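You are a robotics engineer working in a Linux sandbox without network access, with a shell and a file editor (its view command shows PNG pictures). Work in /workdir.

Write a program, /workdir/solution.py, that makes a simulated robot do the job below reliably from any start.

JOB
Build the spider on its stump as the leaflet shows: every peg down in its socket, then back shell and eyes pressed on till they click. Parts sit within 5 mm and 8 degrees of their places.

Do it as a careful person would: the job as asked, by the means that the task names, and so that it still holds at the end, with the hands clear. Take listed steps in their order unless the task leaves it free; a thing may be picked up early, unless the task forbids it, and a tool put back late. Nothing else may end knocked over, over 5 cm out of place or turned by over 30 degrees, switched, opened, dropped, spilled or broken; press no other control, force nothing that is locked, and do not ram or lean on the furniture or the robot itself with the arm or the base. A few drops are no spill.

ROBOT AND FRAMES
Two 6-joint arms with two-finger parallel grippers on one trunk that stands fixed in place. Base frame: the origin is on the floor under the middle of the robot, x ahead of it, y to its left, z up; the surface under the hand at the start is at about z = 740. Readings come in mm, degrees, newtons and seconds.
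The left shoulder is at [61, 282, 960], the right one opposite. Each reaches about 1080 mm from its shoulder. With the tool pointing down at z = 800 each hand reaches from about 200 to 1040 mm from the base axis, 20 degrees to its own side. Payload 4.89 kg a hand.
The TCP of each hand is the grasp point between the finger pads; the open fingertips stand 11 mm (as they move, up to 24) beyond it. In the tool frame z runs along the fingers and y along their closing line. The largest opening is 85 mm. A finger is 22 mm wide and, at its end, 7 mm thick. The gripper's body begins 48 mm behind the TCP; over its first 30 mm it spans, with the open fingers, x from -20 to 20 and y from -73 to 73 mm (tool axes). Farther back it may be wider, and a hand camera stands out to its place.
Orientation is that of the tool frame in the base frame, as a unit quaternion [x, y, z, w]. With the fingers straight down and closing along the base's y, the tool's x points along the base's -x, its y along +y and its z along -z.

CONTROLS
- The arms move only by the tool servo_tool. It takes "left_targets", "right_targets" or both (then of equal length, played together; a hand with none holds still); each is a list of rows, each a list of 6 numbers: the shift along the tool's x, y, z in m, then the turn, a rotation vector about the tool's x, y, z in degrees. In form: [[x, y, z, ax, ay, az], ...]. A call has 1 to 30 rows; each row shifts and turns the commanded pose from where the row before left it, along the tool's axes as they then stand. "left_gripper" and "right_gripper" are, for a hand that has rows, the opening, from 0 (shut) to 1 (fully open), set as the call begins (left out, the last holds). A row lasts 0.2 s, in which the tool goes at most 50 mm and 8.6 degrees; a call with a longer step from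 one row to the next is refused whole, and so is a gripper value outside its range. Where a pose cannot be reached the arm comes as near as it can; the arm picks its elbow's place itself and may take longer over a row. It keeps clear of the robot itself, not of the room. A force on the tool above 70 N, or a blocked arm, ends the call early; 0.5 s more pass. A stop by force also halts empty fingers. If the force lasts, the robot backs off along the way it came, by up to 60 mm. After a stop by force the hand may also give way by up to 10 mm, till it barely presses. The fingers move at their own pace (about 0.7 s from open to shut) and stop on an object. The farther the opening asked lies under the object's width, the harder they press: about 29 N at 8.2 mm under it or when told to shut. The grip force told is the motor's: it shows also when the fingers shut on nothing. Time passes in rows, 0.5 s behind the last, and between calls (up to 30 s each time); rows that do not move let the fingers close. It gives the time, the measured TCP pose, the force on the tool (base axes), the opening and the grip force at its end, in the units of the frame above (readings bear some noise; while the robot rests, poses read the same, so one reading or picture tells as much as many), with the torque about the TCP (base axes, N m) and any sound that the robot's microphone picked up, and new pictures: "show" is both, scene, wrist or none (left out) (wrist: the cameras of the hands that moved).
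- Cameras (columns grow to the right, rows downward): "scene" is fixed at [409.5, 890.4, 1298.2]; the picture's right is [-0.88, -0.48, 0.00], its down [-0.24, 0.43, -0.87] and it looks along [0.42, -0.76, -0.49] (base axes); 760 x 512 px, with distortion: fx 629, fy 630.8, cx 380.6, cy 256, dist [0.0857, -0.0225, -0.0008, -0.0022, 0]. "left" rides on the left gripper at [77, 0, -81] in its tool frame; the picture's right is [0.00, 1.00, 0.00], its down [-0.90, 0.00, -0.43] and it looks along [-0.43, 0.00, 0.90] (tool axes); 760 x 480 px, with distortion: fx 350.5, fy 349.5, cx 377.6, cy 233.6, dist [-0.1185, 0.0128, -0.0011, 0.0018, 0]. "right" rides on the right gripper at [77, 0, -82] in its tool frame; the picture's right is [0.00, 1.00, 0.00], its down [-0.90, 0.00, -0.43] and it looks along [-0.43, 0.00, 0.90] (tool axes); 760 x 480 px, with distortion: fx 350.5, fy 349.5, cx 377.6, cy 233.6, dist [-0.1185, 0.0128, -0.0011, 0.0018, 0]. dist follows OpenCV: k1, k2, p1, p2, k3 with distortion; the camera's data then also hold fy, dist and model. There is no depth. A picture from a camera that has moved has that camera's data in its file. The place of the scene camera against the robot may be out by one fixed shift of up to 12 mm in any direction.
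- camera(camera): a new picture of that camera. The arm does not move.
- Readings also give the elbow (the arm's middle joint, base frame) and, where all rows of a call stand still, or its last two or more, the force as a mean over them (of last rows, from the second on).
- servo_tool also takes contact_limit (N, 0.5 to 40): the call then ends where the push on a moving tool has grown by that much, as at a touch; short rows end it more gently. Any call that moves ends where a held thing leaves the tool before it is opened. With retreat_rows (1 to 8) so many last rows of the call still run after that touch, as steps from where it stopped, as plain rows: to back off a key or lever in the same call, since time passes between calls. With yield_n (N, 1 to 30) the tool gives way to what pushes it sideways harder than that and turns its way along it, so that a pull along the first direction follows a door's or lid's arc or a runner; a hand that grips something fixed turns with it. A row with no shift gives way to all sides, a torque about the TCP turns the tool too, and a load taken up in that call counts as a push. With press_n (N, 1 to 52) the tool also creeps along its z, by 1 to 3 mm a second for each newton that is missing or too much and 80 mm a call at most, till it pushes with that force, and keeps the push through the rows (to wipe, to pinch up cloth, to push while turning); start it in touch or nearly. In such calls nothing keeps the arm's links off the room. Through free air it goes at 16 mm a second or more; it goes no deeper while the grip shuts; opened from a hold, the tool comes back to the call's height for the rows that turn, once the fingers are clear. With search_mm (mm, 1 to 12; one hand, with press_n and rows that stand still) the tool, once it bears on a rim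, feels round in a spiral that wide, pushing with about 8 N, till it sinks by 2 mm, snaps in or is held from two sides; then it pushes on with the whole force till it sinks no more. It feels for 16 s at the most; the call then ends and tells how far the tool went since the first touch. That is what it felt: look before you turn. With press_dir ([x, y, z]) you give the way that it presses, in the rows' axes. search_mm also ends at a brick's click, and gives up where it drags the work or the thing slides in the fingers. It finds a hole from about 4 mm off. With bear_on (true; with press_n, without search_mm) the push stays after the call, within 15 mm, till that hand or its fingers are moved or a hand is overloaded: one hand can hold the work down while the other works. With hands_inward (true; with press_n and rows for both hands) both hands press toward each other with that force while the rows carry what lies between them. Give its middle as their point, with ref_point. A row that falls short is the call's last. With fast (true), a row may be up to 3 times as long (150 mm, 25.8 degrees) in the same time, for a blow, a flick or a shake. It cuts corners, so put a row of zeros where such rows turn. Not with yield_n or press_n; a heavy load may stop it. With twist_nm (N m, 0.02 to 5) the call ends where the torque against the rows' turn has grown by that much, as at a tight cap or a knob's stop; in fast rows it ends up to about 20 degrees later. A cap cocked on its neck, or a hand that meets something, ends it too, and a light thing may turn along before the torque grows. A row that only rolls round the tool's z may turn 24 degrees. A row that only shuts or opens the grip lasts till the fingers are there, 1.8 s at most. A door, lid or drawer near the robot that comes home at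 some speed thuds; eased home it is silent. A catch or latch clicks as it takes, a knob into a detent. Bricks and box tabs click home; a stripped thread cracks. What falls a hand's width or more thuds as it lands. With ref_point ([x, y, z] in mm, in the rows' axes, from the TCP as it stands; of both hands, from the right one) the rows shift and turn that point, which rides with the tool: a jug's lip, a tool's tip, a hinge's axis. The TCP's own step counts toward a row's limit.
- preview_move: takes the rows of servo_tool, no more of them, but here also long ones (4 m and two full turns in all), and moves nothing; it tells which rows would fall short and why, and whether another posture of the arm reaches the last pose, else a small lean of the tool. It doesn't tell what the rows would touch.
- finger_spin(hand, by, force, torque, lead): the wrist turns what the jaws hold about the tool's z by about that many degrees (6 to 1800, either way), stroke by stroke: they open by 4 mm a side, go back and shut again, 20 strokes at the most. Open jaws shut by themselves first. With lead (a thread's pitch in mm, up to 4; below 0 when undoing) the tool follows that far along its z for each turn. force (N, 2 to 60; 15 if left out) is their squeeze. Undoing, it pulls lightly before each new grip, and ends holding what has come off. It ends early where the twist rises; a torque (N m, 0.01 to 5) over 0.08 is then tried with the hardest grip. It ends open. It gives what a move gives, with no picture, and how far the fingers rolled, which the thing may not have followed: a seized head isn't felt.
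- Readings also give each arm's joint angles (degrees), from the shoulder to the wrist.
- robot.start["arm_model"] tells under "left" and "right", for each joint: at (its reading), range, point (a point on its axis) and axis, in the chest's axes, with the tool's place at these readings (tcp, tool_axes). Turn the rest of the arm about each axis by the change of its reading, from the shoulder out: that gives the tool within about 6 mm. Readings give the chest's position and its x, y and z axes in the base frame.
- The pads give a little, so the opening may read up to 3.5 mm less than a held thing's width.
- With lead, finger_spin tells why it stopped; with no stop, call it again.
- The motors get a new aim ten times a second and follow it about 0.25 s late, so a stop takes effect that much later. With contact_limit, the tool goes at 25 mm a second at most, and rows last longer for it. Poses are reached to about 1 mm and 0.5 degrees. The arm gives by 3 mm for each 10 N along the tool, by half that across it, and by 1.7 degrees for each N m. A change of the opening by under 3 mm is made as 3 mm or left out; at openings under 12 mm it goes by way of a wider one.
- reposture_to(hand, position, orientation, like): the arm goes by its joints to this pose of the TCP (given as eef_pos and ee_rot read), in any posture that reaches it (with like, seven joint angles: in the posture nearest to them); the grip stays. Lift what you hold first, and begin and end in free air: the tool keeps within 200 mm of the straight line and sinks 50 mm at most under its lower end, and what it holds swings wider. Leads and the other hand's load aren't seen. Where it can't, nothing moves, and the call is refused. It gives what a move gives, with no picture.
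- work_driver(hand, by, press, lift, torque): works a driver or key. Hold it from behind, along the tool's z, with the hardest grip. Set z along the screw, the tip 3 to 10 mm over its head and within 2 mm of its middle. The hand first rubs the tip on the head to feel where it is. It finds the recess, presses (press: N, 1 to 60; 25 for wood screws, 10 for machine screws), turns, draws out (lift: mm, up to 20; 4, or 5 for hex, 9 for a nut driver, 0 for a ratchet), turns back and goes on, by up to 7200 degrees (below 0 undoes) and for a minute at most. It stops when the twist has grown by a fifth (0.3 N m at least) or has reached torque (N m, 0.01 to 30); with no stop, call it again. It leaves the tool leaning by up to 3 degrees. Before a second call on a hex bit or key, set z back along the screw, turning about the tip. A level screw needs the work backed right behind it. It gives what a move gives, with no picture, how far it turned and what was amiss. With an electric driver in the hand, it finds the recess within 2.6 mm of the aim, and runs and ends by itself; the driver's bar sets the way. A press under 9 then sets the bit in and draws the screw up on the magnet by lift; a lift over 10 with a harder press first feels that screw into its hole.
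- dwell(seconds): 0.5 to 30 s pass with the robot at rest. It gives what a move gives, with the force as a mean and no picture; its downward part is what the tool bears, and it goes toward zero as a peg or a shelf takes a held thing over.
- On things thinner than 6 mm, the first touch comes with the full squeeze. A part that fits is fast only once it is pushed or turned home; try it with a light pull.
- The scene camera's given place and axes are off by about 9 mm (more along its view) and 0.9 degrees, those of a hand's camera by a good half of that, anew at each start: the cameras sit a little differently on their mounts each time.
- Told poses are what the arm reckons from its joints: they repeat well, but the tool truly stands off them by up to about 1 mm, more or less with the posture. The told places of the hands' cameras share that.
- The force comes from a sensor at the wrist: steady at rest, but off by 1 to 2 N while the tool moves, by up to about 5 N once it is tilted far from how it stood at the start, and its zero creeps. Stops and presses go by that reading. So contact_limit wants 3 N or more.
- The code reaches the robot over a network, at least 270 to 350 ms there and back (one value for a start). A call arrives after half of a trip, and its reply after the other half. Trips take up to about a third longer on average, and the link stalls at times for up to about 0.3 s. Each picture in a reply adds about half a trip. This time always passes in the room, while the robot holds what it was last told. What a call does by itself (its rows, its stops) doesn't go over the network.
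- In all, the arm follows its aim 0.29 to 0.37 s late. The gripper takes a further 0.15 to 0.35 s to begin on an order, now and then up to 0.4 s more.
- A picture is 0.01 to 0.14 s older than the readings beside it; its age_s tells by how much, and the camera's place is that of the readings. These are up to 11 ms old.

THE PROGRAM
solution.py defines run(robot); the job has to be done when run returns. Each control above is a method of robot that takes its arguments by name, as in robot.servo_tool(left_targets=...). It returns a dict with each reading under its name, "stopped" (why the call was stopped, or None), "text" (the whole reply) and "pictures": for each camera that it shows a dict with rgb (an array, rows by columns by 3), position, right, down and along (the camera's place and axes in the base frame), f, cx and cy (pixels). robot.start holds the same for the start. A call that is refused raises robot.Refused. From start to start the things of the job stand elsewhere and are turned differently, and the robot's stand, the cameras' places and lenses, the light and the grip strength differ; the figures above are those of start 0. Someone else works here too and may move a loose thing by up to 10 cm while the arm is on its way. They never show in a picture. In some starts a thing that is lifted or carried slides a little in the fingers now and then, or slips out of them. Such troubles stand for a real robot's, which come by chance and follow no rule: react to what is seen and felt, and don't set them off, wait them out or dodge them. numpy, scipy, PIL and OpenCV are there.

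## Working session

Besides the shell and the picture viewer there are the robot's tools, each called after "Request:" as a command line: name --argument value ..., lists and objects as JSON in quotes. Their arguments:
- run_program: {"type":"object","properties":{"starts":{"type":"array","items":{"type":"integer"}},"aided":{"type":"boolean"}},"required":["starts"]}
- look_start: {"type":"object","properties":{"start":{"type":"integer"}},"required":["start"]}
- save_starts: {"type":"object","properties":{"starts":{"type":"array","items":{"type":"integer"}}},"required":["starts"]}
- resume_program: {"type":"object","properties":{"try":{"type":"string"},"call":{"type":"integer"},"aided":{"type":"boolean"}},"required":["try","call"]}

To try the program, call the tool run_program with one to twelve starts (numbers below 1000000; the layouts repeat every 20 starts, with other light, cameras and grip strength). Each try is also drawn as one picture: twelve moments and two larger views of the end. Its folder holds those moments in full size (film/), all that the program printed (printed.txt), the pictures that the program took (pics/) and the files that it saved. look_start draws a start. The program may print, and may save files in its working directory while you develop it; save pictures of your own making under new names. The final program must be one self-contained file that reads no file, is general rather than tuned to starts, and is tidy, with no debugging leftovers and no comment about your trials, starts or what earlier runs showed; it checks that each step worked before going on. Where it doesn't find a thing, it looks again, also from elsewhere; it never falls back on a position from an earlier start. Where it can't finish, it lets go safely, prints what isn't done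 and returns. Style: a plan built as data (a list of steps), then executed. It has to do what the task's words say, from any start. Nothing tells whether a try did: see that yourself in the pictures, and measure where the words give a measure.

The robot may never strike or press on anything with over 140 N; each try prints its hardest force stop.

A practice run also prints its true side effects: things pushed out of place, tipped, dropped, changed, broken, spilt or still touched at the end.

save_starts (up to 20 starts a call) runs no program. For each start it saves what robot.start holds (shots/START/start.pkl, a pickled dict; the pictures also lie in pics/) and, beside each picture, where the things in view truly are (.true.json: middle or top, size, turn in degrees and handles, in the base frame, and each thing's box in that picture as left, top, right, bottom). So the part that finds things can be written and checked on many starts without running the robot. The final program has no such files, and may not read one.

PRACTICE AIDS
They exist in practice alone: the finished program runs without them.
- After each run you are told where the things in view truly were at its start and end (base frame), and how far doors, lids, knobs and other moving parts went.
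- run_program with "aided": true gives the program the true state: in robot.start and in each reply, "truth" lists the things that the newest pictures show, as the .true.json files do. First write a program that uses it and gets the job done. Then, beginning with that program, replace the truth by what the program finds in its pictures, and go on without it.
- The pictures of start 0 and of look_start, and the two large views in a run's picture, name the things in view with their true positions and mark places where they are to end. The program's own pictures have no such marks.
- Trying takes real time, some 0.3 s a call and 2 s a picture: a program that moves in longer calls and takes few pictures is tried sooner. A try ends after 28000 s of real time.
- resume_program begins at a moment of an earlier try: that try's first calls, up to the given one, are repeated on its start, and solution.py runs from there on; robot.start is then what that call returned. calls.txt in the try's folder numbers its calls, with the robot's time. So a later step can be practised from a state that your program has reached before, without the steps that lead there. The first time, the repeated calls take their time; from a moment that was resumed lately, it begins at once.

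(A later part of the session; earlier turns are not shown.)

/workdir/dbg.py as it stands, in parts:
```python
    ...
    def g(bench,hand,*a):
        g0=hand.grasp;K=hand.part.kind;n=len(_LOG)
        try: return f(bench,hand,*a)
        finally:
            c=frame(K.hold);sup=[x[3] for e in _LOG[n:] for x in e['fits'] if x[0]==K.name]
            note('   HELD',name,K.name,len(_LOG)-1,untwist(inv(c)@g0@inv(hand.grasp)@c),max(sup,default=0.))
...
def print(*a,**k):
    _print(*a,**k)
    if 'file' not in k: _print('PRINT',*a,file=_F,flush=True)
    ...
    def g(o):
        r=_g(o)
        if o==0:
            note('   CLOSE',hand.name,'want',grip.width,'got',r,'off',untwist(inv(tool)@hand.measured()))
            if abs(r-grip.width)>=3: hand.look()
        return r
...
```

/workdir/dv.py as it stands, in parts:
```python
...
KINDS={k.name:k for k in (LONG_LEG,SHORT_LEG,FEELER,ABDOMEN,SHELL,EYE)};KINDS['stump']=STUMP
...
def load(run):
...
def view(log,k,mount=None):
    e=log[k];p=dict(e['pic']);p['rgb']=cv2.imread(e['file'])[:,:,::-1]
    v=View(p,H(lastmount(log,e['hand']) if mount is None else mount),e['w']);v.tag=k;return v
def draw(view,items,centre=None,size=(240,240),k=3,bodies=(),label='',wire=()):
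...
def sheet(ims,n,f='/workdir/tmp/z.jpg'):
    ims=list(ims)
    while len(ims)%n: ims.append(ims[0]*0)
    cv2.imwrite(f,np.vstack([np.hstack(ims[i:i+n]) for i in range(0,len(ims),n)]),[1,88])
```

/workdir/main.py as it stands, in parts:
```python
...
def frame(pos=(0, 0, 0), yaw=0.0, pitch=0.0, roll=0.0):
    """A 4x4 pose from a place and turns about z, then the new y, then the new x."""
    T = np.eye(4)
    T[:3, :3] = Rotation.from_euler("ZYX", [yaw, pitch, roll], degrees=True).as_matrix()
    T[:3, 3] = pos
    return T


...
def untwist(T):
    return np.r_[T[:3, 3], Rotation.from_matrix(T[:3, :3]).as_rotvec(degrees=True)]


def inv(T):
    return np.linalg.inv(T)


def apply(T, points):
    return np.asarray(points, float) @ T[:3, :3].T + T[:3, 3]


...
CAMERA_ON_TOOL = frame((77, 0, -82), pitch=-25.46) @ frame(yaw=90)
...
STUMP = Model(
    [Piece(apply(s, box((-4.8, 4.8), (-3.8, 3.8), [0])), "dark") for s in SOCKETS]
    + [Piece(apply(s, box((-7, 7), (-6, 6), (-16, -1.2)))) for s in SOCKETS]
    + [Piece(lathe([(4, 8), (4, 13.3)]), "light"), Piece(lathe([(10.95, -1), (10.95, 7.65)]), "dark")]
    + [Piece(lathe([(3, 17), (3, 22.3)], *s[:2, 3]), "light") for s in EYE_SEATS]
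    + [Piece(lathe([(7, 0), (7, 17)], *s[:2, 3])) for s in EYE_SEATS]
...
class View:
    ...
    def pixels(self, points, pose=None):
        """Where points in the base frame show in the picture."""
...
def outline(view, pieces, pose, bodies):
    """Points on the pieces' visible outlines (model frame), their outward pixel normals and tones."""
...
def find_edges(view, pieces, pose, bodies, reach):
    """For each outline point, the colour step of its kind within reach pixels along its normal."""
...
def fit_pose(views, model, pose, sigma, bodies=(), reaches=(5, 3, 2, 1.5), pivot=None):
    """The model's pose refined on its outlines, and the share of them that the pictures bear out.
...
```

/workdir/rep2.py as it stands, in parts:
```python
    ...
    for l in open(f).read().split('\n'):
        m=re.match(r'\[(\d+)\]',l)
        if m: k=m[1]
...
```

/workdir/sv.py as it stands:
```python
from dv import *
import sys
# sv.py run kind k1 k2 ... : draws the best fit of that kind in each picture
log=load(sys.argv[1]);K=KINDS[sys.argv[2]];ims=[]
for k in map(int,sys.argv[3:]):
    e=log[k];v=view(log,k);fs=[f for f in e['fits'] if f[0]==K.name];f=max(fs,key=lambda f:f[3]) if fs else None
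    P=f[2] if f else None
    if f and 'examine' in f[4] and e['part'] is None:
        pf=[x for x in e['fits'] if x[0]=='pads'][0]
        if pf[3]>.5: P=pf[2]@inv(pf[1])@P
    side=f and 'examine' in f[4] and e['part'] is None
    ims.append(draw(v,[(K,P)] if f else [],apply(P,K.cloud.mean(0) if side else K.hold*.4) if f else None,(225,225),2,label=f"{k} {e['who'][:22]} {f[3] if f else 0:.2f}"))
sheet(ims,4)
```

```bash
cd /workdir && for s in 6 7; do awk '/DROP long leg/{f=1} /would not go/{exit} f' runs/017_start$s/dev.txt | grep -E "HELD|CLOSE|side_look|fit inspect|CHOICE" | cut -c1-170 | head -42; echo; done
```

```text
CHOICE long leg [836.22, 333.72, 746.08] tilt 88 cost 15.42 ('left', 10.8, 'lean', 90, 'goal', ([527.0, -6.0, 941.0], 50), 'pass') 2
   CLOSE left want 10.8 got 10.5 off [0.14, 0.37, 0.67, 0.1, -0.14, 0.21]
[63] call 140 side_look<pass_on right 536.5 [576.8, -83.8, 1020.1] w 24.5
   fit side_look<pass_on long leg [63] d [2.4, -0.45, 0.34, 0.54, -0.55, -0.01] s 0.86 at [529.6, -5.8, 940.8]
   fit side_look<pass_on long leg [63] d [3.75, -2.06, -0.88, 0.86, -3.13, 2.26] s 0.86 at [528.9, -6.7, 941.6]
   fit side_look<pass_on long leg [63] d [7.23, -1.16, -10.69, -0.48, -8.19, 3.28] s 0.89 at [528.7, -7.7, 942.7]
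   fit side_look<pass_on long leg [63] d [13.6, -0.6, -4.87, 3.6, -6.49, 3.5] s 0.58 at [528.0, -22.3, 956.7]
   CLOSE right want 10.8 got 10.8 off [0.24, 0.05, -0.36, -0.02, 0.09, 0.13]
[65] call 152 side_look<inspect left 565.5 [589.9, 22.5, 1056.6] w 85.0
   fit side_look<inspect long leg [65] d [-1.21, 0.44, -2.11, -0.09, -0.28, 0.09] s 0.98 at [550.1, 25.9, 924.5]
   fit side_look<inspect long leg [65] d [-2.31, 2.01, -3.73, 0.18, -1.13, 0.36] s 0.98 at [550.1, 25.9, 924.4]
   fit side_look<inspect long leg [65] d [-4.45, 1.17, -2.52, 0.03, -2.49, 0.59] s 0.98 at [550.1, 26.0, 924.5]
   fit side_look<inspect long leg [65] d [-4.15, -2.01, -2.31, -0.03, -2.35, 2.76] s 0.94 at [550.2, 26.9, 926.1]
   fit inspect<shift_part long leg [64] d [2.74, -0.03, 0.06, -0.01, -0.01, -0.01] s 0.81 at [552.9, 25.5, 924.2]
   fit inspect<shift_part long leg [64] d [4.73, -0.01, 0.13, 0.02, -0.02, -0.02] s 0.82 at [552.8, 25.5, 924.3]
   fit inspect<shift_part long leg [64] d [0.8, -0.03, 0.01, -0.0, -0.0, -0.0] s 0.81 at [552.9, 25.6, 924.1]
   HELD inspect long leg 65 [1.37, -0.04, -1.75, 0.02, -0.45, -0.02] 0.98
   HELD sight long leg 66 [0.03, -0.0, 0.12, -0.05, 0.47, -0.01] 0.79
   HELD sight long leg 67 [-0.01, 0.01, 0.09, -0.04, 0.55, 0.04] 0.79
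   HELD sight long leg 68 [-0.05, -0.03, 0.06, -0.04, 0.43, 0.0] 0.78
[70] call 177 side_look<inspect left 623.5 [589.9, 22.4, 1057.4] w 85.0
   fit side_look<inspect long leg [70] d [-2.26, 0.42, -0.6, 0.03, -0.27, 0.28] s 0.97 at [548.5, 24.7, 926.0]
   fit side_look<inspect long leg [70] d [-2.43, 1.82, -3.62, 0.16, -1.38, 0.12] s 0.97 at [548.5, 24.6, 925.8]
   fit side_look<inspect long leg [70] d [-3.42, 0.96, -1.85, 0.02, -1.82, -0.09] s 0.98 at [548.5, 24.4, 925.8]
   fit side_look<inspect long leg [70] d [-1.82, -5.87, -5.52, -0.67, -2.58, 1.49] s 0.95 at [548.7, 25.9, 928.1]
   fit inspect<place_peg long leg [69] d [2.61, 0.0, -0.01, 0.03, -0.02, 0.04] s 0.83 at [551.1, 24.4, 925.7]
   fit inspect<place_peg long leg [69] d [4.55, 0.01, 0.05, 0.04, -0.02, 0.03] s 0.83 at [551.1, 24.3, 925.8]
   fit inspect<place_peg long leg [69] d [0.67, -0.0, -0.06, 0.03, -0.01, 0.04] s 0.82 at [551.2, 24.4, 925.7]
   HELD inspect long leg 70 [0.08, 0.01, -0.27, 0.04, -0.42, 0.03] 0.98
   HELD sight long leg 71 [0.03, 0.0, 0.12, -0.02, 0.4, -0.02] 0.79
   HELD sight long leg 72 [-0.01, -0.05, 0.02, -0.08, 0.27, 0.05] 0.78
   HELD sight long leg 73 [0.01, -0.04, 0.03, 0.02, 0.17, -0.05] 0.77
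   HELD sight long leg 74 [-0.04, -0.0, 0.07, -0.01, 0.59, 0.03] 0.78
   HELD sight long leg 75 [-0.04, -0.01, 0.03, -0.04, 0.34, 0.05] 0.77
   HELD sight long leg 76 [0.0, 0.03, 0.06, -0.02, 0.31, 0.0] 0.76
[78] call 227 side_look<inspect left 732.6 [590.2, 22.6, 1057.3] w 85.0
   fit side_look<inspect long leg [78] d [-2.33, 0.54, -0.62, -0.09, -0.33, 0.16] s 0.98 at [548.5, 25.2, 926.7]
   fit side_look<inspect long leg [78] d [-3.73, 1.5, -1.3, 0.22, -1.25, 0.98] s 0.98 at [548.5, 25.3, 926.8]
   fit side_look<inspect long leg [78] d [-3.94, 2.69, -1.83, 0.28, -2.48, -0.28] s 0.97 at [548.5, 25.0, 926.4]
   fit side_look<inspect long leg [78] d [-4.97, 5.81, -1.5, 0.84, -1.72, 0.21] s 0.98 at [548.5, 24.8, 925.9]
   fit inspect<place_peg long leg [77] d [2.82, 0.04, 0.09, 0.06, -0.01, -0.01] s 0.84 at [551.3, 24.9, 926.2]
   fit inspect<place_peg long leg [77] d [4.73, 0.04, 0.16, 0.05, -0.01, -0.0] s 0.83 at [551.2, 24.9, 926.3]

CHOICE long leg [744.82, 192.05, 745.78] tilt 88 cost 17.16 ('left', 10.8, 'lean', 90, 'goal', ([527.0, -6.0, 941.0], 50), 'pass') 2
   CLOSE left want 10.8 got 10.3 off [0.26, -0.54, -0.29, 0.31, 0.05, -0.1]
[51] call 146 side_look<pass_on right 448.9 [577.3, -84.0, 1019.5] w 24.4
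   fit side_look<pass_on long leg [51] d [1.94, 0.28, -0.63, -0.78, -0.56, -0.91] s 0.82 at [528.3, -4.5, 940.3]
   fit side_look<pass_on long leg [51] d [5.68, 0.77, -3.63, 2.14, -4.2, 1.62] s 0.76 at [527.7, -6.3, 942.2]
   fit side_look<pass_on long leg [51] d [4.6, -1.79, 1.91, -3.88, -1.34, 5.4] s 0.82 at [528.1, -4.4, 940.2]
   fit side_look<pass_on long leg [51] d [0.24, 1.72, 1.48, 0.71, -0.91, 1.09] s 0.74 at [532.0, -1.4, 937.0]
   CLOSE right want 10.8 got 10.8 off [0.45, 0.22, -0.08, 0.17, -0.18, -0.06]
[53] call 158 side_look<inspect left 476.5 [589.3, 22.4, 1057.8] w 85.2
   fit side_look<inspect long leg [53] d [-2.53, -0.13, 1.73, -0.08, 0.89, 0.03] s 0.97 at [548.5, 23.0, 926.6]
   fit side_look<inspect long leg [53] d [-3.08, -0.75, -1.93, -0.11, -1.53, -0.13] s 0.97 at [548.5, 23.0, 926.7]
   fit side_look<inspect long leg [53] d [-3.79, 3.04, -1.04, 0.34, -1.23, -0.79] s 0.98 at [548.5, 22.4, 925.9]
   fit side_look<inspect long leg [53] d [-3.42, 1.12, -1.98, 0.09, -1.28, -1.06] s 0.97 at [548.5, 22.5, 926.2]
   fit inspect<shift_part long leg [52] d [3.34, 0.47, 0.41, 0.27, -0.02, -0.32] s 0.73 at [551.8, 23.2, 927.2]
   fit inspect<shift_part long leg [52] d [4.05, 0.55, -0.02, 0.34, -0.02, -0.37] s 0.77 at [550.5, 23.6, 927.0]
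   fit inspect<shift_part long leg [52] d [0.15, 0.55, -0.16, 0.35, -0.01, -0.35] s 0.78 at [550.6, 23.7, 926.9]
   HELD inspect long leg 53 [0.06, 0.11, 0.92, 0.34, 0.69, -0.35] 0.98
   HELD sight long leg 54 [0.01, -0.03, -0.02, 0.0, 0.14, 0.04] 0.78
   HELD sight long leg 55 [0.04, -0.03, -0.02, -0.01, 0.05, 0.03] 0.76
   HELD sight long leg 56 [0.04, -0.03, -0.03, -0.02, 0.05, 0.03] 0.74
[58] call 181 side_look<inspect left 529.3 [590.0, 22.6, 1057.5] w 85.2
   fit side_look<inspect long leg [58] d [-2.12, -0.49, 0.08, -0.07, 0.01, 0.29] s 0.96 at [548.7, 24.0, 925.6]
   fit side_look<inspect long leg [58] d [-2.13, -1.73, -3.92, -0.27, -1.37, 0.87] s 0.98 at [548.7, 24.5, 926.3]
   fit side_look<inspect long leg [58] d [-2.28, -2.03, -3.67, -0.18, -1.2, 1.21] s 0.98 at [548.7, 24.7, 926.6]
   fit side_look<inspect long leg [58] d [-4.26, 5.4, -2.14, 0.9, -2.38, -0.17] s 0.97 at [548.6, 23.4, 924.7]
   fit inspect<place_peg long leg [57] d [2.01, 0.05, -0.13, 0.03, -0.02, -0.07] s 0.72 at [550.7, 24.3, 926.0]
   fit inspect<place_peg long leg [57] d [3.95, 0.05, -0.07, -0.0, -0.03, -0.06] s 0.72 at [550.6, 24.3, 926.1]
   fit inspect<place_peg long leg [57] d [0.07, 0.05, -0.21, 0.03, -0.01, -0.06] s 0.75 at [550.7, 24.4, 926.0]
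   HELD inspect long leg 58 [0.02, -0.01, 0.06, 0.03, 0.1, -0.06] 0.98
   HELD sight long leg 59 [-0.0, -0.02, -0.08, -0.01, -0.06, 0.04] 0.76
   HELD sight long leg 60 [-0.02, 0.02, -0.05, -0.03, 0.18, 0.1] 0.76
   HELD sight long leg 61 [0.02, -0.02, 0.0, 0.0, 0.24, 0.02] 0.75
   HELD sight long leg 62 [-0.05, -0.02, 0.06, -0.05, 1.06, 0.08] 0.76
   HELD sight long leg 63 [-0.06, -0.02, 0.13, -0.04, 1.57, 0.04] 0.72
[65] call 222 side_look<inspect left 617.1 [590.4, 22.7, 1057.9] w 85.2
   fit side_look<inspect long leg [65] d [-2.69, -0.39, 0.83, -0.04, 1.04, 0.24] s 0.97 at [548.5, 23.7, 926.6]
   fit side_look<inspect long leg [65] d [-2.27, -0.5, -3.5, -0.06, -1.24, 0.03] s 0.97 at [548.5, 23.7, 926.6]
   fit side_look<inspect long leg [65] d [-3.53, 0.1, -1.88, 0.2, -1.76, 1.5] s 0.97 at [548.5, 24.0, 927.0]
   fit side_look<inspect long leg [65] d [-1.71, -2.99, -4.03, -0.31, -0.75, 1.79] s 0.93 at [548.7, 24.6, 928.1]
   fit inspect<place_peg long leg [64] d [2.24, 0.07, -0.07, 0.01, -0.02, 0.02] s 0.68 at [550.7, 24.1, 926.9]
   fit inspect<place_peg long leg [64] d [4.17, 0.07, 0.02, 0.01, -0.03, 0.02] s 0.68 at [550.6, 24.0, 926.9]
   fit inspect<place_peg long leg [64] d [0.28, 0.07, -0.16, 0.01, -0.02, 0.02] s 0.7 at [550.8, 24.1, 926.8]
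```

```bash
cd /workdir && awk '/^\[66\]/{f=1} /^\[69\]/{exit} f' runs/017_start6/dev.txt | cut -c1-150 | head -30; python3 sv.py 017_start6 "long leg" 64 65 66 67 71 76 100 101
```

```text
[66] call 155 sight<sight right 575.7 [849.7, 52.7, 863.3] w 10.8
   fit sight<sight long leg [66] d [-0.25, -0.03, 0.44, -0.05, 0.47, -0.01] s 0.79 at [823.0, 76.6, 823.1]
   fit sight<sight stump [66] d [-0.02, -0.17, -0.01, -0.0, -0.0, -0.01] s 0.97 at [824.7, 75.3, 783.1]
   HELD sight long leg 66 [0.03, -0.0, 0.12, -0.05, 0.47, -0.01] 0.79
      probe<place_peg [874.0, 30.8, 837.6] [-1.4, 0.0, 1.7] 10.8
      probe<place_peg [874.0, 30.8, 837.6] [-1.4, 0.0, 1.6] 10.8
      probe<place_peg [874.0, 32.0, 834.8] [-1.6, -0.3, 1.7] 10.8
      probe<place_peg [874.0, 31.8, 833.7] [-1.2, -0.6, 1.6] 10.8
      probe<place_peg [874.2, 31.6, 833.5] [-0.5, -1.0, 3.8] 10.8
      probe<place_peg [874.4, 31.4, 833.1] [0.8, -1.8, 5.1] 10.8
[67] call 164 sight<sight right 594.1 [849.5, 53.7, 864.4] w 10.8
   fit sight<sight long leg [67] d [-0.34, -0.04, 0.47, -0.04, 0.55, 0.04] s 0.79 at [822.8, 77.4, 824.2]
   fit sight<sight stump [67] d [0.03, -0.06, 0.0, -0.01, 0.0, -0.05] s 0.95 at [824.8, 75.4, 783.1]
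   HELD sight long leg 67 [-0.01, 0.01, 0.09, -0.04, 0.55, 0.04] 0.79
      probe<place_peg [873.6, 31.7, 836.9] [-2.0, 0.1, 1.2] 10.8
      probe<place_peg [873.6, 31.8, 836.9] [-2.0, 0.4, 1.2] 10.8
      probe<place_peg [873.6, 31.6, 834.9] [-2.4, -0.3, 1.3] 10.8
      probe<place_peg [873.8, 31.8, 833.8] [-1.7, -0.3, 1.2] 10.8
      probe<place_peg [873.9, 31.7, 833.4] [-0.8, -0.9, 2.6] 10.8
      probe<place_peg [874.4, 31.0, 832.3] [0.4, -1.9, 5.2] 10.8
[68] call 173 sight<sight right 612.0 [849.2, 53.7, 863.8] w 10.8
   fit sight<sight long leg [68] d [-0.3, -0.05, 0.35, -0.04, 0.43, 0.0] s 0.78 at [822.6, 77.4, 823.6]
   fit sight<sight stump [68] d [-0.03, -0.09, -0.02, -0.0, -0.0, -0.01] s 0.96 at [824.7, 75.4, 783.1]
   HELD sight long leg 68 [-0.05, -0.03, 0.06, -0.04, 0.43, 0.0] 0.78
```

View /workdir/tmp/z.jpg

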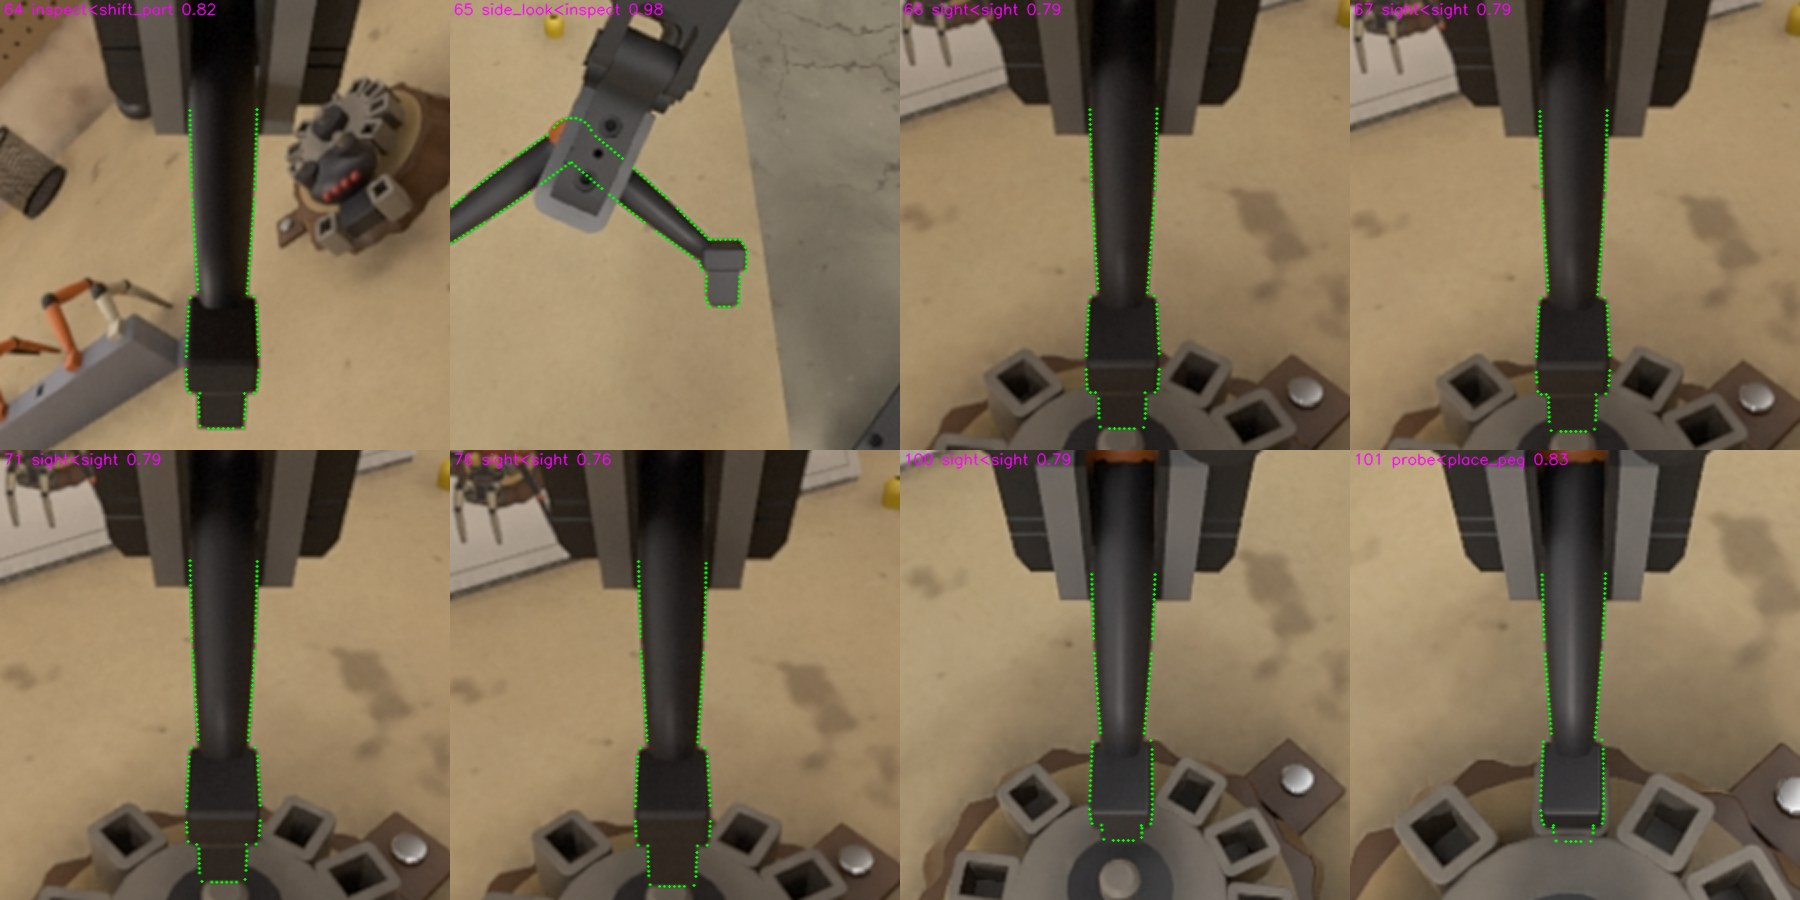

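```bash
cd /workdir && cat > t45.py <<'E'
from dv import *
import re,sys
for f in sorted(glob.glob('runs/01[67]*/dev.txt')):
    log=pickle.load(open(f[:-7]+'log.pkl','rb'));L=open(f).read().split('\n');out=[]
    for i,l in enumerate(L):
        m=re.match(r'   HELD inspect (.*?) (\d+) ',l)
        if not m: continue
        k=int(m[2]);e=log[k-1];K=KINDS[m[1]];fs=[x for x in e['fits'] if 'inspect' in x[4]]
        if not fs or k+1>=len(log) or log[k+1]['grasp'] is None: continue
        b=max(fs,key=lambda x:x[3]);d=untwist(inv(fs[0][1])@b[2]);g=log[k+1]['grasp']
        n=0
        for q in L[i+1:]:
            if 'HELD sight' in q: n+=1
            if 'HELD inspect' in q or 'would not' in q: n=-n;break
            if 'seated<place_peg' in q: break
        eye=(g@CAMERA_ON_TOOL)[:3,3]
        out.append(f"{m[1][:2]}{e['hand'][0].upper()} l{np.degrees(np.arctan2(g[0,2],-g[2,2])):.0f} sl{eye[0]/(eye[2]+11.5):.1f} dx{d[0]:.1f} n{n};")
    print(f.split('/')[1],*out)
E
python3 t45.py; grep -h CHOICE runs/015*/dev.txt | grep -vE "eye|shell" | sed -E "s/CHOICE (.*) \[.*\] tilt.*'lean', ([0-9]+).*/\1 \2/" | sort | uniq -c
```

```text
016_start0 loR l-7 sl-0.2 dx-0.8 n1; feR l-40 sl-7.0 dx-0.5 n-1; feL l-7 sl-0.3 dx2.1 n1;
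016_start1 feL l-6 sl-0.4 dx-1.2 n1;
016_start2 loL l-7 sl-0.2 dx0.8 n1; shL l-9 sl-0.2 dx0.9 n1; feL l-0 sl-0.5 dx0.7 n1;
016_start3 abR l16 sl-0.6 dx-0.6 n1; feL l-16 sl-0.2 dx0.2 n-1; feL l-17 sl-0.2 dx1.0 n1;
016_start4
016_start5 loL l-8 sl-0.2 dx3.1 n1; feL l-7 sl-0.4 dx3.4 n1;
017_start10 abR l16 sl-0.6 dx0.4 n1; loL l-8 sl-0.2 dx0.6 n-3; loL l-6 sl-0.2 dx1.1 n-2; loL l-5 sl-0.2 dx0.7 n-3; loL l-1 sl-0.3 dx-0.5 n-3; loL l1 sl-0.3 dx-0.7 n1; shL l-8 sl-0.2 dx0.4 n2; feL l-5 sl-0.4 dx-0.2 n1;
017_start11 loL l-8 sl-0.2 dx-1.0 n-1; loL l-8 sl-0.2 dx-1.1 n1; shL l-8 sl-0.2 dx-1.2 n1; feR l-1 sl-0.4 dx2.2 n1;
017_start6 loR l24 sl-0.7 dx2.7 n-3; loR l25 sl-0.7 dx2.5 n-6; loR l26 sl-0.8 dx2.9 n-5; loR l30 sl-0.9 dx3.0 n-1; loL l8 sl-0.4 dx0.3 n1; shR l-8 sl-0.2 dx2.7 n-1; shR l-8 sl-0.2 dx2.5 n-3; shR l-8 sl-0.2 dx2.5 n-2; shR l-6 sl-0.3 dx3.1 n-5; shR l-5 sl-0.3 dx2.9 n5; feR l-8 sl-0.3 dx2.3 n-3; feR l-8 sl-0.3 dx1.5 n2;
017_start7 abR l32 sl-1.2 dx0.1 n2; loR l25 sl-0.7 dx2.1 n-3; loR l25 sl-0.7 dx2.1 n-5; loR l29 sl-0.8 dx2.3 n-2; loR l29 sl-0.9 dx1.9 n-5; loR l24 sl-0.7 dx1.5 n-3; loR l24 sl-0.7 dx2.0 n2; shL l21 sl-0.8 dx0.6 n1; feL l0 sl-0.5 dx0.5 n1;
017_start8 shR l16 sl-0.6 dx-0.0 n1; feR l-1 sl-0.4 dx-0.1 n-1; feR l-1 sl-0.4 dx-0.3 n1;
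017_start9 abL l33 sl-1.2 dx-0.0 n1; shR l-25 sl0.0 dx-0.7 n1; feR l-7 sl-0.3 dx0.3 n2;
      1 abdomen 0
      3 abdomen 16
      1 abdomen 24
      3 abdomen 8
     14 feeler 8
      4 long leg 0
      2 long leg 16
     27 long leg 8
     29 short leg 8
     50 short leg 90
```

```bash
cd /workdir && cat > pr.py <<'E'
import sys,re,glob
# pr.py run k0 k1: one line per probe
L=open(glob.glob(f'runs/{sys.argv[1]}*/dev.txt')[0]).read().split('\n');k=0;P=[];o=''
def flush():
    global P,o
    if P:
        import numpy as np
        f=np.array(P[-1][1])-P[1][1];o+=f" n{len(P)} z{P[-1][0][2]-P[1][0][2]:.1f} at{P[-1][0][:2]} F{f.round(1).tolist()}"
    if o: print(o)
    P=[];o=''
for l in L:
    m=re.match(r'\[(\d+)\]',l)
    if m: k=int(m[1])
    if not int(sys.argv[2])<=k<=int(sys.argv[3]): continue
    m=re.match(r'   HELD (\w+) .*? (\d+) (\[.*\]) (.*)',l)
    if m:
        flush();o=f"{m[1]}{m[2]} {[round(x,1) for x in eval(m[3])]} {m[4]}".replace(', ',',')
    m=re.match(r'      probe\S* (\[.*?\]) (\[.*?\])',l)
    if m: P.append((eval(m[1]),eval(m[2])))
    if 'fit seated' in l: 
        flush();print('    ',l[7:150].replace(', ',','))
flush()
E
python3 pr.py 017_start10 64 92; echo; python3 pr.py 017_start6 114 143
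```

```text
inspect70 [-0.1,-0.0,1.7,0.1,0.2,-0.2] 0.92
sight71 [0.1,-0.0,0.1,-0.0,0.4,-0.0] 0.83 n6 z-4.3 at[771.8, 74.1] F[-3.2, 2.5, 4.7]
sight72 [-0.0,0.0,0.1,0.0,0.9,-0.1] 0.77 n6 z-3.5 at[772.4, 73.5] F[-3.9, 2.2, 5.3]
sight73 [0.0,0.0,0.1,0.1,0.3,-0.1] 0.77
inspect75 [0.0,0.0,-0.3,0.0,-0.3,0.0] 0.92
sight76 [0.0,-0.0,0.1,-0.0,0.3,-0.0] 0.78 n5 z-3.6 at[773.7, 73.1] F[-0.6, 0.3, 3.0]
sight77 [-0.1,-0.0,0.1,-0.0,1.6,0.1] 0.74
inspect79 [-0.3,0.0,0.0,0.0,-0.2,-0.0] 0.92
sight80 [0.1,-0.0,0.1,0.0,0.3,-0.1] 0.76 n5 z-3.5 at[772.4, 73.5] F[-0.6, 0.3, 3.0]
sight81 [-0.0,0.0,0.1,0.0,0.2,0.1] 0.76 n6 z-6.0 at[773.0, 73.0] F[-1.1, 0.9, 2.8]
sight82 [0.1,-0.1,0.4,-0.0,1.0,-0.0] 0.53
inspect84 [-1.5,0.0,0.0,-0.0,2.6,0.1] 0.93
sight85 [-0.1,0.0,0.1,0.0,-0.2,-0.0] 0.76 n5 z-3.7 at[771.2, 73.2] F[-0.4, 1.0, 2.5]
sight86 [-0.2,-0.0,0.1,-0.1,-0.0,0.1] 0.74 n6 z-4.3 at[771.2, 74.3] F[-1.6, 1.4, 3.5]
sight87 [-0.3,0.0,-0.3,-0.0,0.3,0.1] 0.6
inspect89 [0.2,0.0,-2.9,-0.0,1.3,-0.1] 0.95
sight90 [-0.3,0.0,0.1,-0.0,-0.4,0.0] 0.77 n10 z-14.6 at[771.2, 74.4] F[0.2, 0.2, 0.8]
     seated<probe long leg [91] d [0.53,-0.15,1.05,0.12,-0.09,0.26] s 0.78 at [802.2,46.7,784.1]
     seated<probe long leg [91] d [0.06,-0.17,-0.4,0.08,0.2,0.22] s 0.61 at [802.6,46.3,788.6]
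     seated<probe long leg [91] d [-0.12,-0.13,-0.27,-0.62,0.32,-0.64] s 0.48 at [802.7,46.2,794.3]
     seated<place_peg long leg [92] d [0.66,-0.26,-0.13,-0.17,0.16,0.14] s 0.93 at [802.2,46.8,782.9]
     seated<place_peg long leg [92] d [0.33,-0.29,-0.59,-0.21,0.39,0.08] s 0.75 at [802.5,46.6,788.4]
     seated<place_peg long leg [92] d [-0.06,-0.45,-0.36,-0.66,0.72,0.28] s 0.56 at [802.9,46.5,794.2]

inspect117 [1.5,-0.1,0.5,-0.2,-0.2,0.4] 0.97
sight118 [-0.1,-0.1,0.1,-0.2,0.2,0.2] 0.63
inspect120 [-0.1,0.1,0.0,0.1,-0.2,-0.2] 0.95
sight121 [-0.1,-0.1,0.1,-0.2,0.2,0.2] 0.68 n5 z-3.7 at[808.0, 15.2] F[-0.8, -0.6, 2.5]
sight122 [-0.1,-0.0,0.1,-0.0,0.0,-0.0] 0.71 n5 z-4.3 at[808.0, 15.1] F[0.2, -0.7, 2.5]
sight123 [-0.1,0.0,0.2,-0.0,0.2,-0.0] 0.72
inspect125 [0.1,0.2,-0.3,0.1,-0.2,-0.1] 0.95
sight126 [-0.1,-0.1,0.1,-0.1,0.2,0.1] 0.67 n6 z-5.0 at[807.7, 15.1] F[-0.4, -1.6, 2.8]
sight127 [0.0,0.0,0.2,0.1,2.1,-0.0] 0.68
inspect129 [0.4,0.1,-0.6,0.1,-0.0,-0.1] 0.96
sight130 [-0.1,-0.1,0.1,-0.1,0.1,-0.0] 0.59 n6 z-5.4 at[807.2, 13.9] F[-1.0, -1.5, 3.0]
sight131 [-0.1,-0.0,0.1,-0.1,0.1,0.0] 0.66 n5 z-3.7 at[808.0, 15.7] F[-0.2, -0.9, 2.9]
sight132 [-0.1,0.1,0.1,0.0,0.7,0.0] 0.66 n5 z-3.3 at[808.5, 16.0] F[-0.7, -0.6, 2.6]
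sight133 [-0.1,0.0,0.1,-0.1,0.3,0.1] 0.67 n5 z-3.8 at[807.4, 14.7] F[-0.4, -1.2, 3.2]
sight134 [-0.2,-0.0,0.1,-0.0,0.0,-0.0] 0.69
inspect136 [0.3,0.2,-0.4,0.2,-0.1,-0.1] 0.95
sight137 [-0.1,-0.1,0.1,-0.1,0.2,0.1] 0.65 n6 z-3.8 at[807.3, 14.7] F[-2.3, -4.4, 6.3]
sight138 [-0.1,-0.0,0.1,-0.0,0.1,0.0] 0.65 n6 z-5.1 at[807.9, 13.4] F[-0.8, -1.3, 3.3]
sight139 [-0.1,-0.0,0.1,-0.0,0.1,0.0] 0.68 n5 z-2.7 at[807.2, 15.4] F[-0.4, -0.3, 3.0]
sight140 [-0.2,0.0,0.1,0.0,0.1,0.0] 0.71 n5 z-3.4 at[808.4, 15.8] F[0.0, -0.1, 4.0]
sight141 [-0.2,0.0,0.2,0.0,0.4,-0.0] 0.71 n10 z-14.7 at[806.7, 14.1] F[0.5, 0.0, 0.1]
     seated<probe short leg [142] d [-0.78,0.06,0.61,0.29,-0.83,-0.17] s 0.9 at [816.0,46.8,783.8]
     seated<probe short leg [142] d [-0.84,-0.05,-0.83,0.18,-0.35,-0.12] s 0.67 at [815.9,47.0,788.4]
     seated<probe short leg [142] d [-1.22,-0.25,-1.59,0.3,0.04,0.63] s 0.52 at [815.8,47.5,793.2]
     seated<place_peg short leg [143] d [0.34,-0.49,0.09,-0.02,0.25,-0.16] s 0.96 at [816.0,46.5,783.2]
     seated<place_peg short leg [143] d [-0.05,-0.42,-0.98,0.13,0.55,-0.19] s 0.78 at [816.2,46.9,788.2]
     seated<place_peg short leg [143] d [-0.42,-0.36,-1.03,0.27,1.22,-0.24] s 0.55 at [816.4,47.3,793.7]
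```

```bash
cd /workdir && cat > sv2.py <<'E'
from dv import *
import sys
ims=[]
for a in sys.argv[1:]:
    run,kind,ks=a.split(':');log=load(run);K=KINDS[kind]
    for k in map(int,ks.split(',')):
        e=log[k];v=view(log,k);f=max([f for f in e['fits'] if f[0]==K.name],key=lambda f:f[3]);P=f[2]
        it=[(K,P)]+[(STUMP,g[2]) for g in e['fits'] if g[0]=='stump']
        ims.append(draw(v,it,apply(P,(6,0,0)),(100,100),4,label=f"{k} {e['who'][:12]} {f[3]:.2f}"))
sheet(ims,4)
E
python3 sv2.py "017_start6:short leg:116,121,141,142" "017_start10:long leg:69,71,90,91"
```

```text
(no output)
```

View /workdir/tmp/z.jpg

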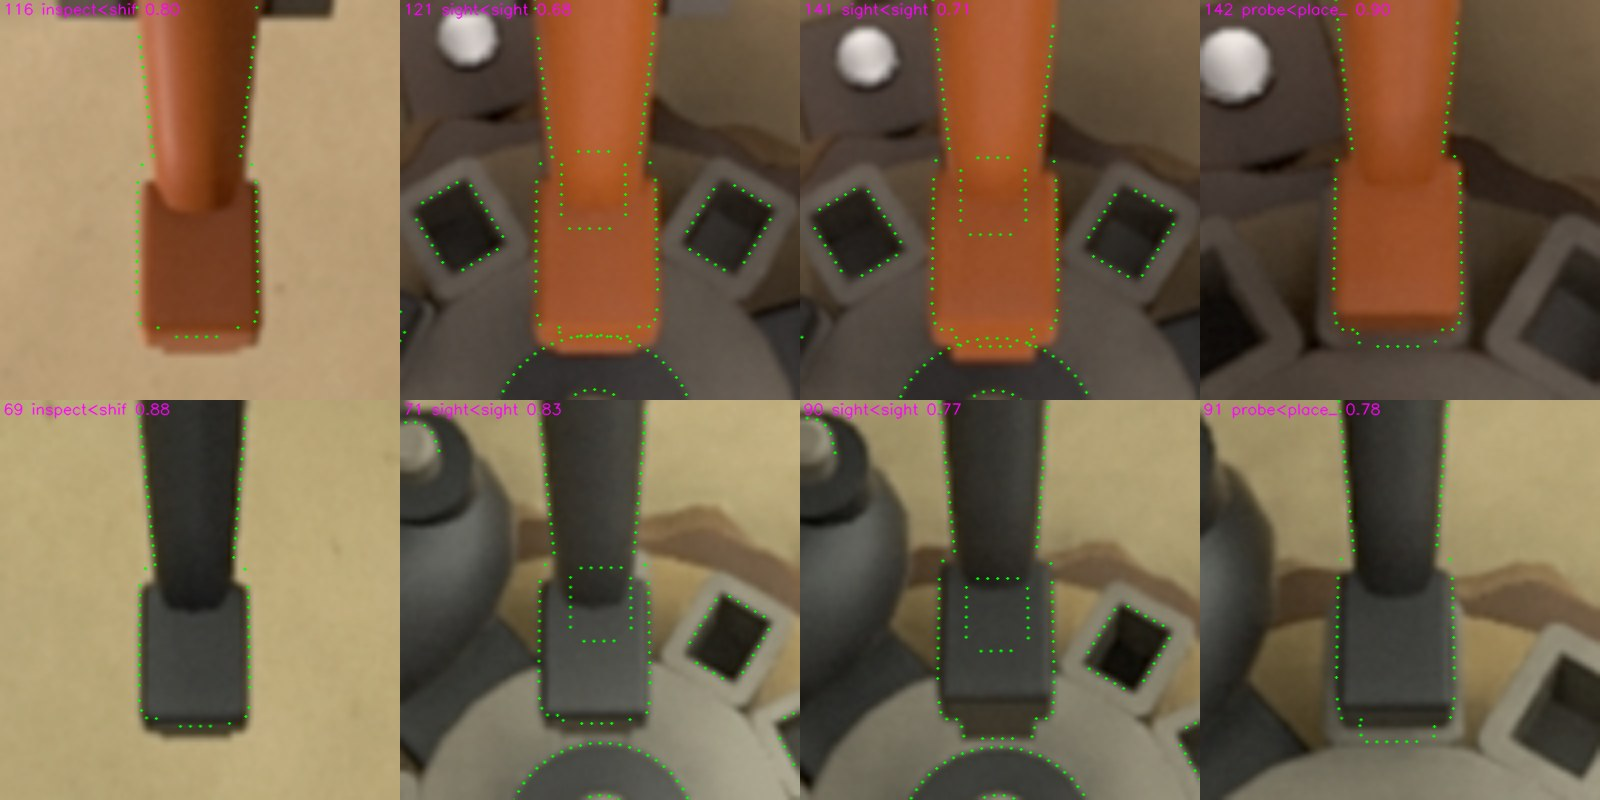

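```bash
cd /workdir && cat > t46.py <<'E'
from dv import *
import re,sys,scipy.linalg as sl
def weak(v,K,P,bodies=()):
    pts,N,T=outline(v,K.pieces,P,bodies);e=find_edges(v,K.pieces,P,bodies,1.5)
    hit=abs(((v.pixels(apply(P,e.points))-e.pixels)*e.normals).sum(1))<0.8;n=e.normals[hit]
    return sl.eigh(n.T@n,N.T@N+1e-3*np.eye(2))[0][0],hit.sum()/len(pts),np.linalg.eigvalsh(N.T@N)[0]
if __name__=='__main__':
  res={}
  for f in sorted(glob.glob(f'runs/{sys.argv[1]}*/dev.txt')):
    log=load(f.split('/')[1]);L=open(f).read().split('\n')
    for i,l in enumerate(L):
        m=re.match(r'   HELD sight (.*?) (\d+) ',l)
        if not m or m[1] in('eye','back shell'): continue
        n=0
        for q in L[i+1:]:
            if q.startswith('['):break
            n+=q.startswith('      pr')
        k=int(m[2]);K=KINDS[m[1]];P=[x for x in log[k]['fits'] if x[0]==K.name][0][2]
        w=weak(view(log,k),K,P);res.setdefault((K.name,'in' if n>=9 else 'miss' if n else 'unsteady'),[]).append(f"{100*w[0]:.0f}")
  for k in sorted(res): print(k,*sorted(res[k],key=float))
E
python3 t46.py '01[567]'
```

```text
('abdomen', 'in') 60 61 62 64 64 65 65 67 68 69 71 76
('abdomen', 'miss') 71
('feeler', 'in') 20 20 25 31 35 51 54 60 61 61 65 65 66 66 67 69 70 72 72 75 75 75 76 78 78 79 79 80 83 86
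('feeler', 'miss') 10 35 42 46 64 66 67 71 73 75 78
('feeler', 'unsteady') 23 23 25 28 35 35 35 49 52 54 68 72 73
('long leg', 'in') 18 36 39 39 41 43 43 48 48 49 49 51 51 52 53 54 56 57 58 61 61 61 62 65 66 68 68 69 75 76 77 79 79 82 82 83 83 86 87 88
('long leg', 'miss') 16 32 35 38 41 42 42 42 42 43 43 44 44 46 46 46 46 46 47 49 49 49 49 49 50 50 51 53 53 54 55 56 56 61 61 63 64 66 68 70 73 78 85
('long leg', 'unsteady') 8 22 25 28 30 30 34 41 43 44 46 47 47 47 52 54 60 61
('short leg', 'in') 25 45 47 53 63 65 65 66 66 68 68 68 68 69 72 72 75 75 83 83 83 85 85 86 86 86 86 86 87 87 87 88 88 90 90 90 93 98
('short leg', 'miss') 33 36 36 46 46 46 55 58 58 60 60 61 62 62 62 62 64 64 65 65 73 75 89 90
('short leg', 'unsteady') 36 37 46 49 59 61 61 62 68 90
```

```bash
cd /workdir && cat > t47.py <<'E'
from t46 import *
for a in sys.argv[1:]:
    run,kind,ks=a.split(':');log=load(run);K=KINDS[kind]
    for k in map(int,ks.split(',')):
        e=log[k];v=view(log,k);fs=[f for f in e['fits'] if f[0]==K.name];G=fs[0][1]
        print(k,'fits',[f"{untwist(inv(G)@f[2])[0]:.1f}:{f[3]:.2f}/{weak(v,K,f[2])[0]:.2f}" for f in fs])
        o=[]
        for dx in np.arange(-2,4.1,.5):
            r=fit_pose([v],K,G@frame((dx,0,0)),(0,0.3,0,.5,0,.5),pivot=K.hold);o.append(f"{dx}:{r.support:.2f}/{weak(v,K,r.pose)[0]:.2f}")
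        print('   ',*o)
E
python3 t47.py "017_start6:short leg:116,119" "017_start10:long leg:69,74,88" "017_start6:long leg:64" "017_start7:long leg:52"
```

```text
116 fits ['2.5:0.80/0.67', '0.6:0.52/0.05', '2.7:0.80/0.69']
    -2.0:0.35/0.13 -1.5:0.45/0.11 -1.0:0.46/0.08 -0.5:0.44/0.02 0.0:0.48/0.05 0.5:0.51/0.08 1.0:0.62/0.32 1.5:0.56/0.02 2.0:0.59/0.10 2.5:0.75/0.54 3.0:0.77/0.63 3.5:0.52/0.06 4.0:0.42/0.07
119 fits ['2.5:0.79/0.67', '0.9:0.60/0.30', '2.6:0.76/0.69']
    -2.0:0.39/0.22 -1.5:0.46/0.08 -1.0:0.43/0.02 -0.5:0.47/0.02 0.0:0.48/0.02 0.5:0.54/0.11 1.0:0.63/0.32 1.5:0.56/0.02 2.0:0.60/0.15 2.5:0.73/0.49 3.0:0.70/0.45 3.5:0.51/0.07 4.0:0.38/0.02
69 fits ['0.6:0.88/0.78', '0.2:0.80/0.49', '0.7:0.87/0.81']
    -2.0:0.49/0.02 -1.5:0.55/0.04 -1.0:0.64/0.20 -0.5:0.70/0.31 0.0:0.75/0.38 0.5:0.86/0.77 1.0:0.78/0.54 1.5:0.62/0.10 2.0:0.55/0.11 2.5:0.48/0.07 3.0:0.41/0.04 3.5:0.33/0.04 4.0:0.26/0.04
74 fits ['0.8:0.80/0.50', '0.6:0.77/0.47', '1.1:0.85/0.71']
    -2.0:0.45/0.04 -1.5:0.49/0.01 -1.0:0.59/0.12 -0.5:0.66/0.33 0.0:0.67/0.23 0.5:0.71/0.33 1.0:0.80/0.50 1.5:0.78/0.61 2.0:0.59/0.04 2.5:0.49/0.05 3.0:0.46/0.01 3.5:0.39/0.05 4.0:0.35/0.04
88 fits ['-0.6:0.79/0.56', '-0.7:0.80/0.60', '0.2:0.74/0.38']
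    -2.0:0.58/0.03 -1.5:0.61/0.02 -1.0:0.70/0.33 -0.5:0.77/0.49 0.0:0.76/0.41 0.5:0.72/0.38 1.0:0.66/0.17 1.5:0.67/0.29 2.0:0.62/0.16 2.5:0.57/0.29 3.0:0.51/0.26 3.5:0.43/0.05 4.0:0.40/0.05
64 fits ['2.7:0.81/0.52', '2.7:0.82/0.53', '2.8:0.81/0.56']
    -2.0:0.27/0.01 -1.5:0.32/0.09 -1.0:0.36/0.01 -0.5:0.41/0.01 0.0:0.51/0.06 0.5:0.56/0.07 1.0:0.65/0.03 1.5:0.70/0.03 2.0:0.72/0.04 2.5:0.76/0.16 3.0:0.79/0.50 3.5:0.70/0.02 4.0:0.64/0.02
52 fits ['3.3:0.73/0.40', '2.1:0.77/0.51', '2.1:0.78/0.51']
    -2.0:0.25/0.02 -1.5:0.32/0.06 -1.0:0.35/0.01 -0.5:0.42/0.03 0.0:0.50/0.12 0.5:0.49/0.02 1.0:0.54/0.02 1.5:0.63/0.12 2.0:0.76/0.51 2.5:0.71/0.07 3.0:0.71/0.07 3.5:0.70/0.10 4.0:0.67/0.14
```

```bash
cd /workdir && cat > t48.py <<'E'
from t46 import *
ims=[]
for run,kind,k,dxs in (("017_start6","short leg",116,(1.0,2.6)),("017_start10","long leg",69,(-.4,.6))):
    log=load(run);K=KINDS[kind];v=view(log,k);G=[f for f in log[k]['fits'] if f[0]==K.name][0][1]
    for dx in dxs:
        P=fit_pose([v],K,G@frame((dx,0,0)),(0,0.3,0,.5,0,.5),pivot=K.hold).pose
        c=v.pixels(apply(G,(14,0,10)));x0,y0=int(c[0]-35),int(c[1]-70);z=7
        im=cv2.resize(np.clip(v.rgb[y0:y0+130,x0:x0+70,::-1],0,255).astype(np.uint8),None,fx=z,fy=z,interpolation=cv2.INTER_CUBIC)
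        pts,N,T=outline(v,K.pieces,P,());e=find_edges(v,K.pieces,P,(),1.5)
        for Q,col in((v.pixels(apply(P,pts)),(0,255,0)),(e.pixels,(255,0,255))):
            for q in Q: cv2.circle(im,tuple(np.rint((q-[x0,y0]+.5)*z).astype(int)),2,col,-1)
        ims.append(im[::-1,::-1])
sheet(ims,4)
E
python3 t48.py
```

```text
(no output)
```

View /workdir/tmp/z.jpg

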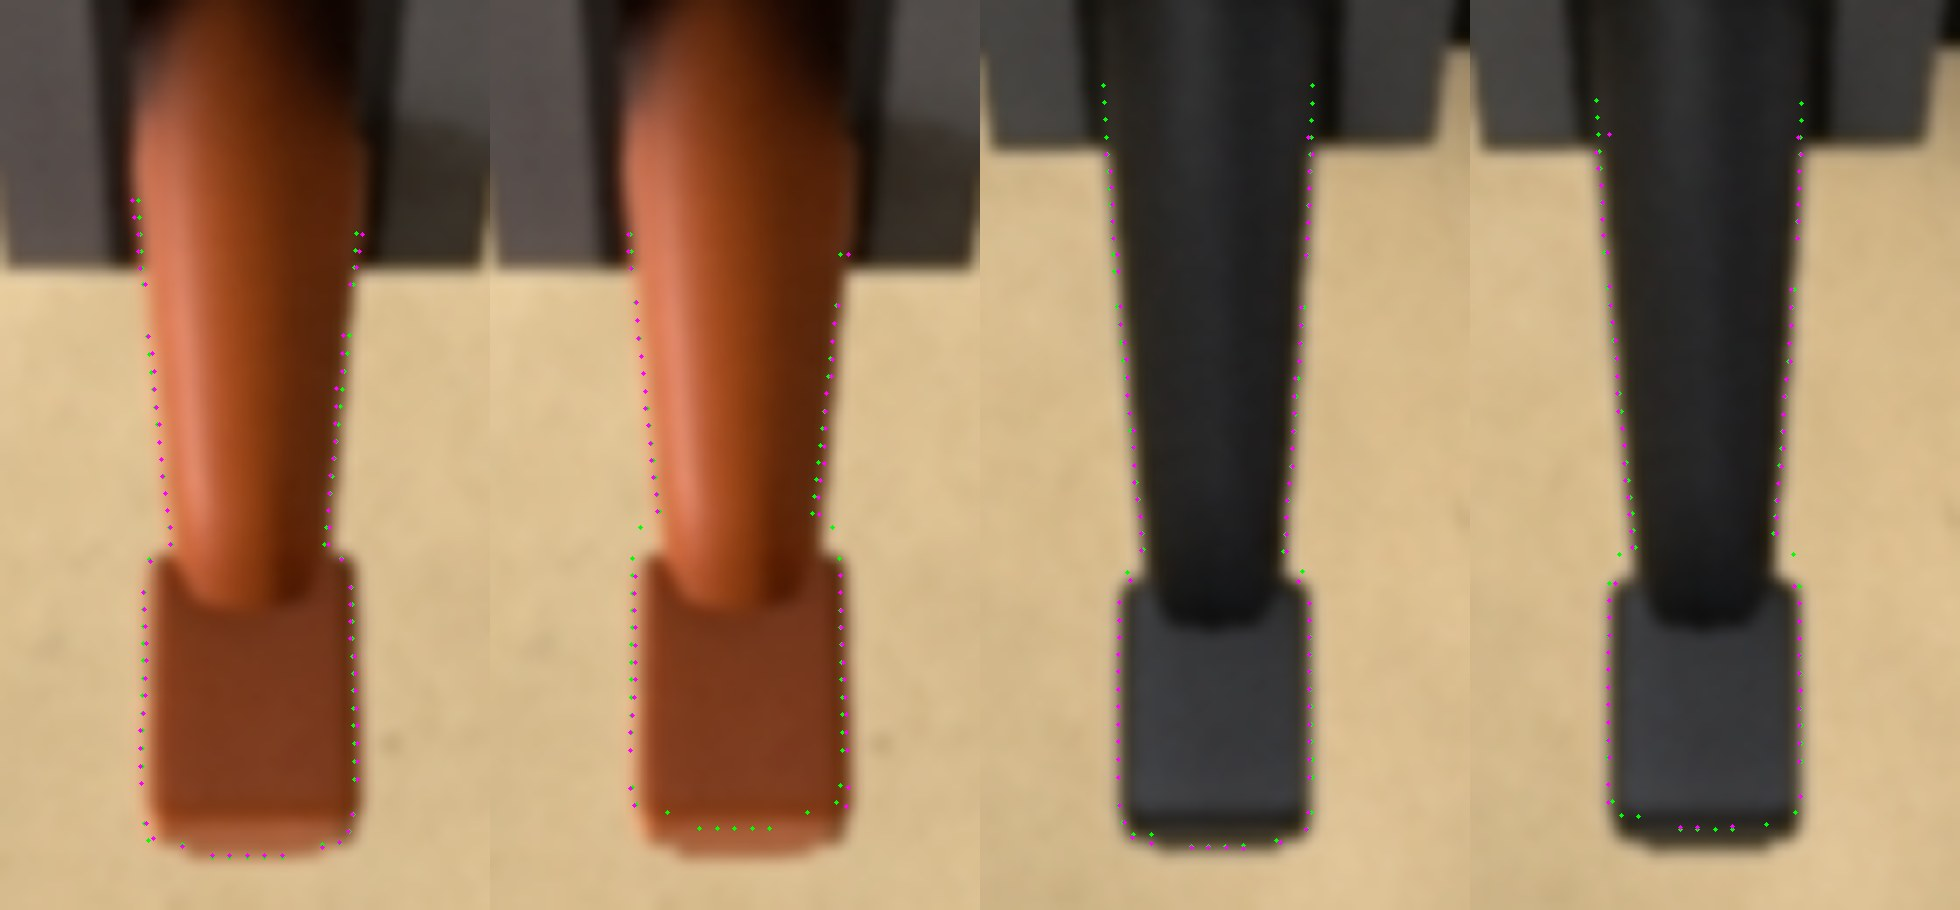

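```bash
cd /workdir && sed -i 's/x0,y0=int(c\[0\]-35),int(c\[1\]-70);z=7/x0,y0=int(c[0]-60),min(int(c[1]-70),240);z=3/; s/y0:y0+130,x0:x0+70/y0:y0+240,x0:x0+120/; s/np.clip(v.rgb\[\(.*\)\],0,255).astype/(255*np.clip(v.rgb[\1]\/255,0,1)**.6).astype/' t48.py && python3 t48.py
```

```text
(no output)
```

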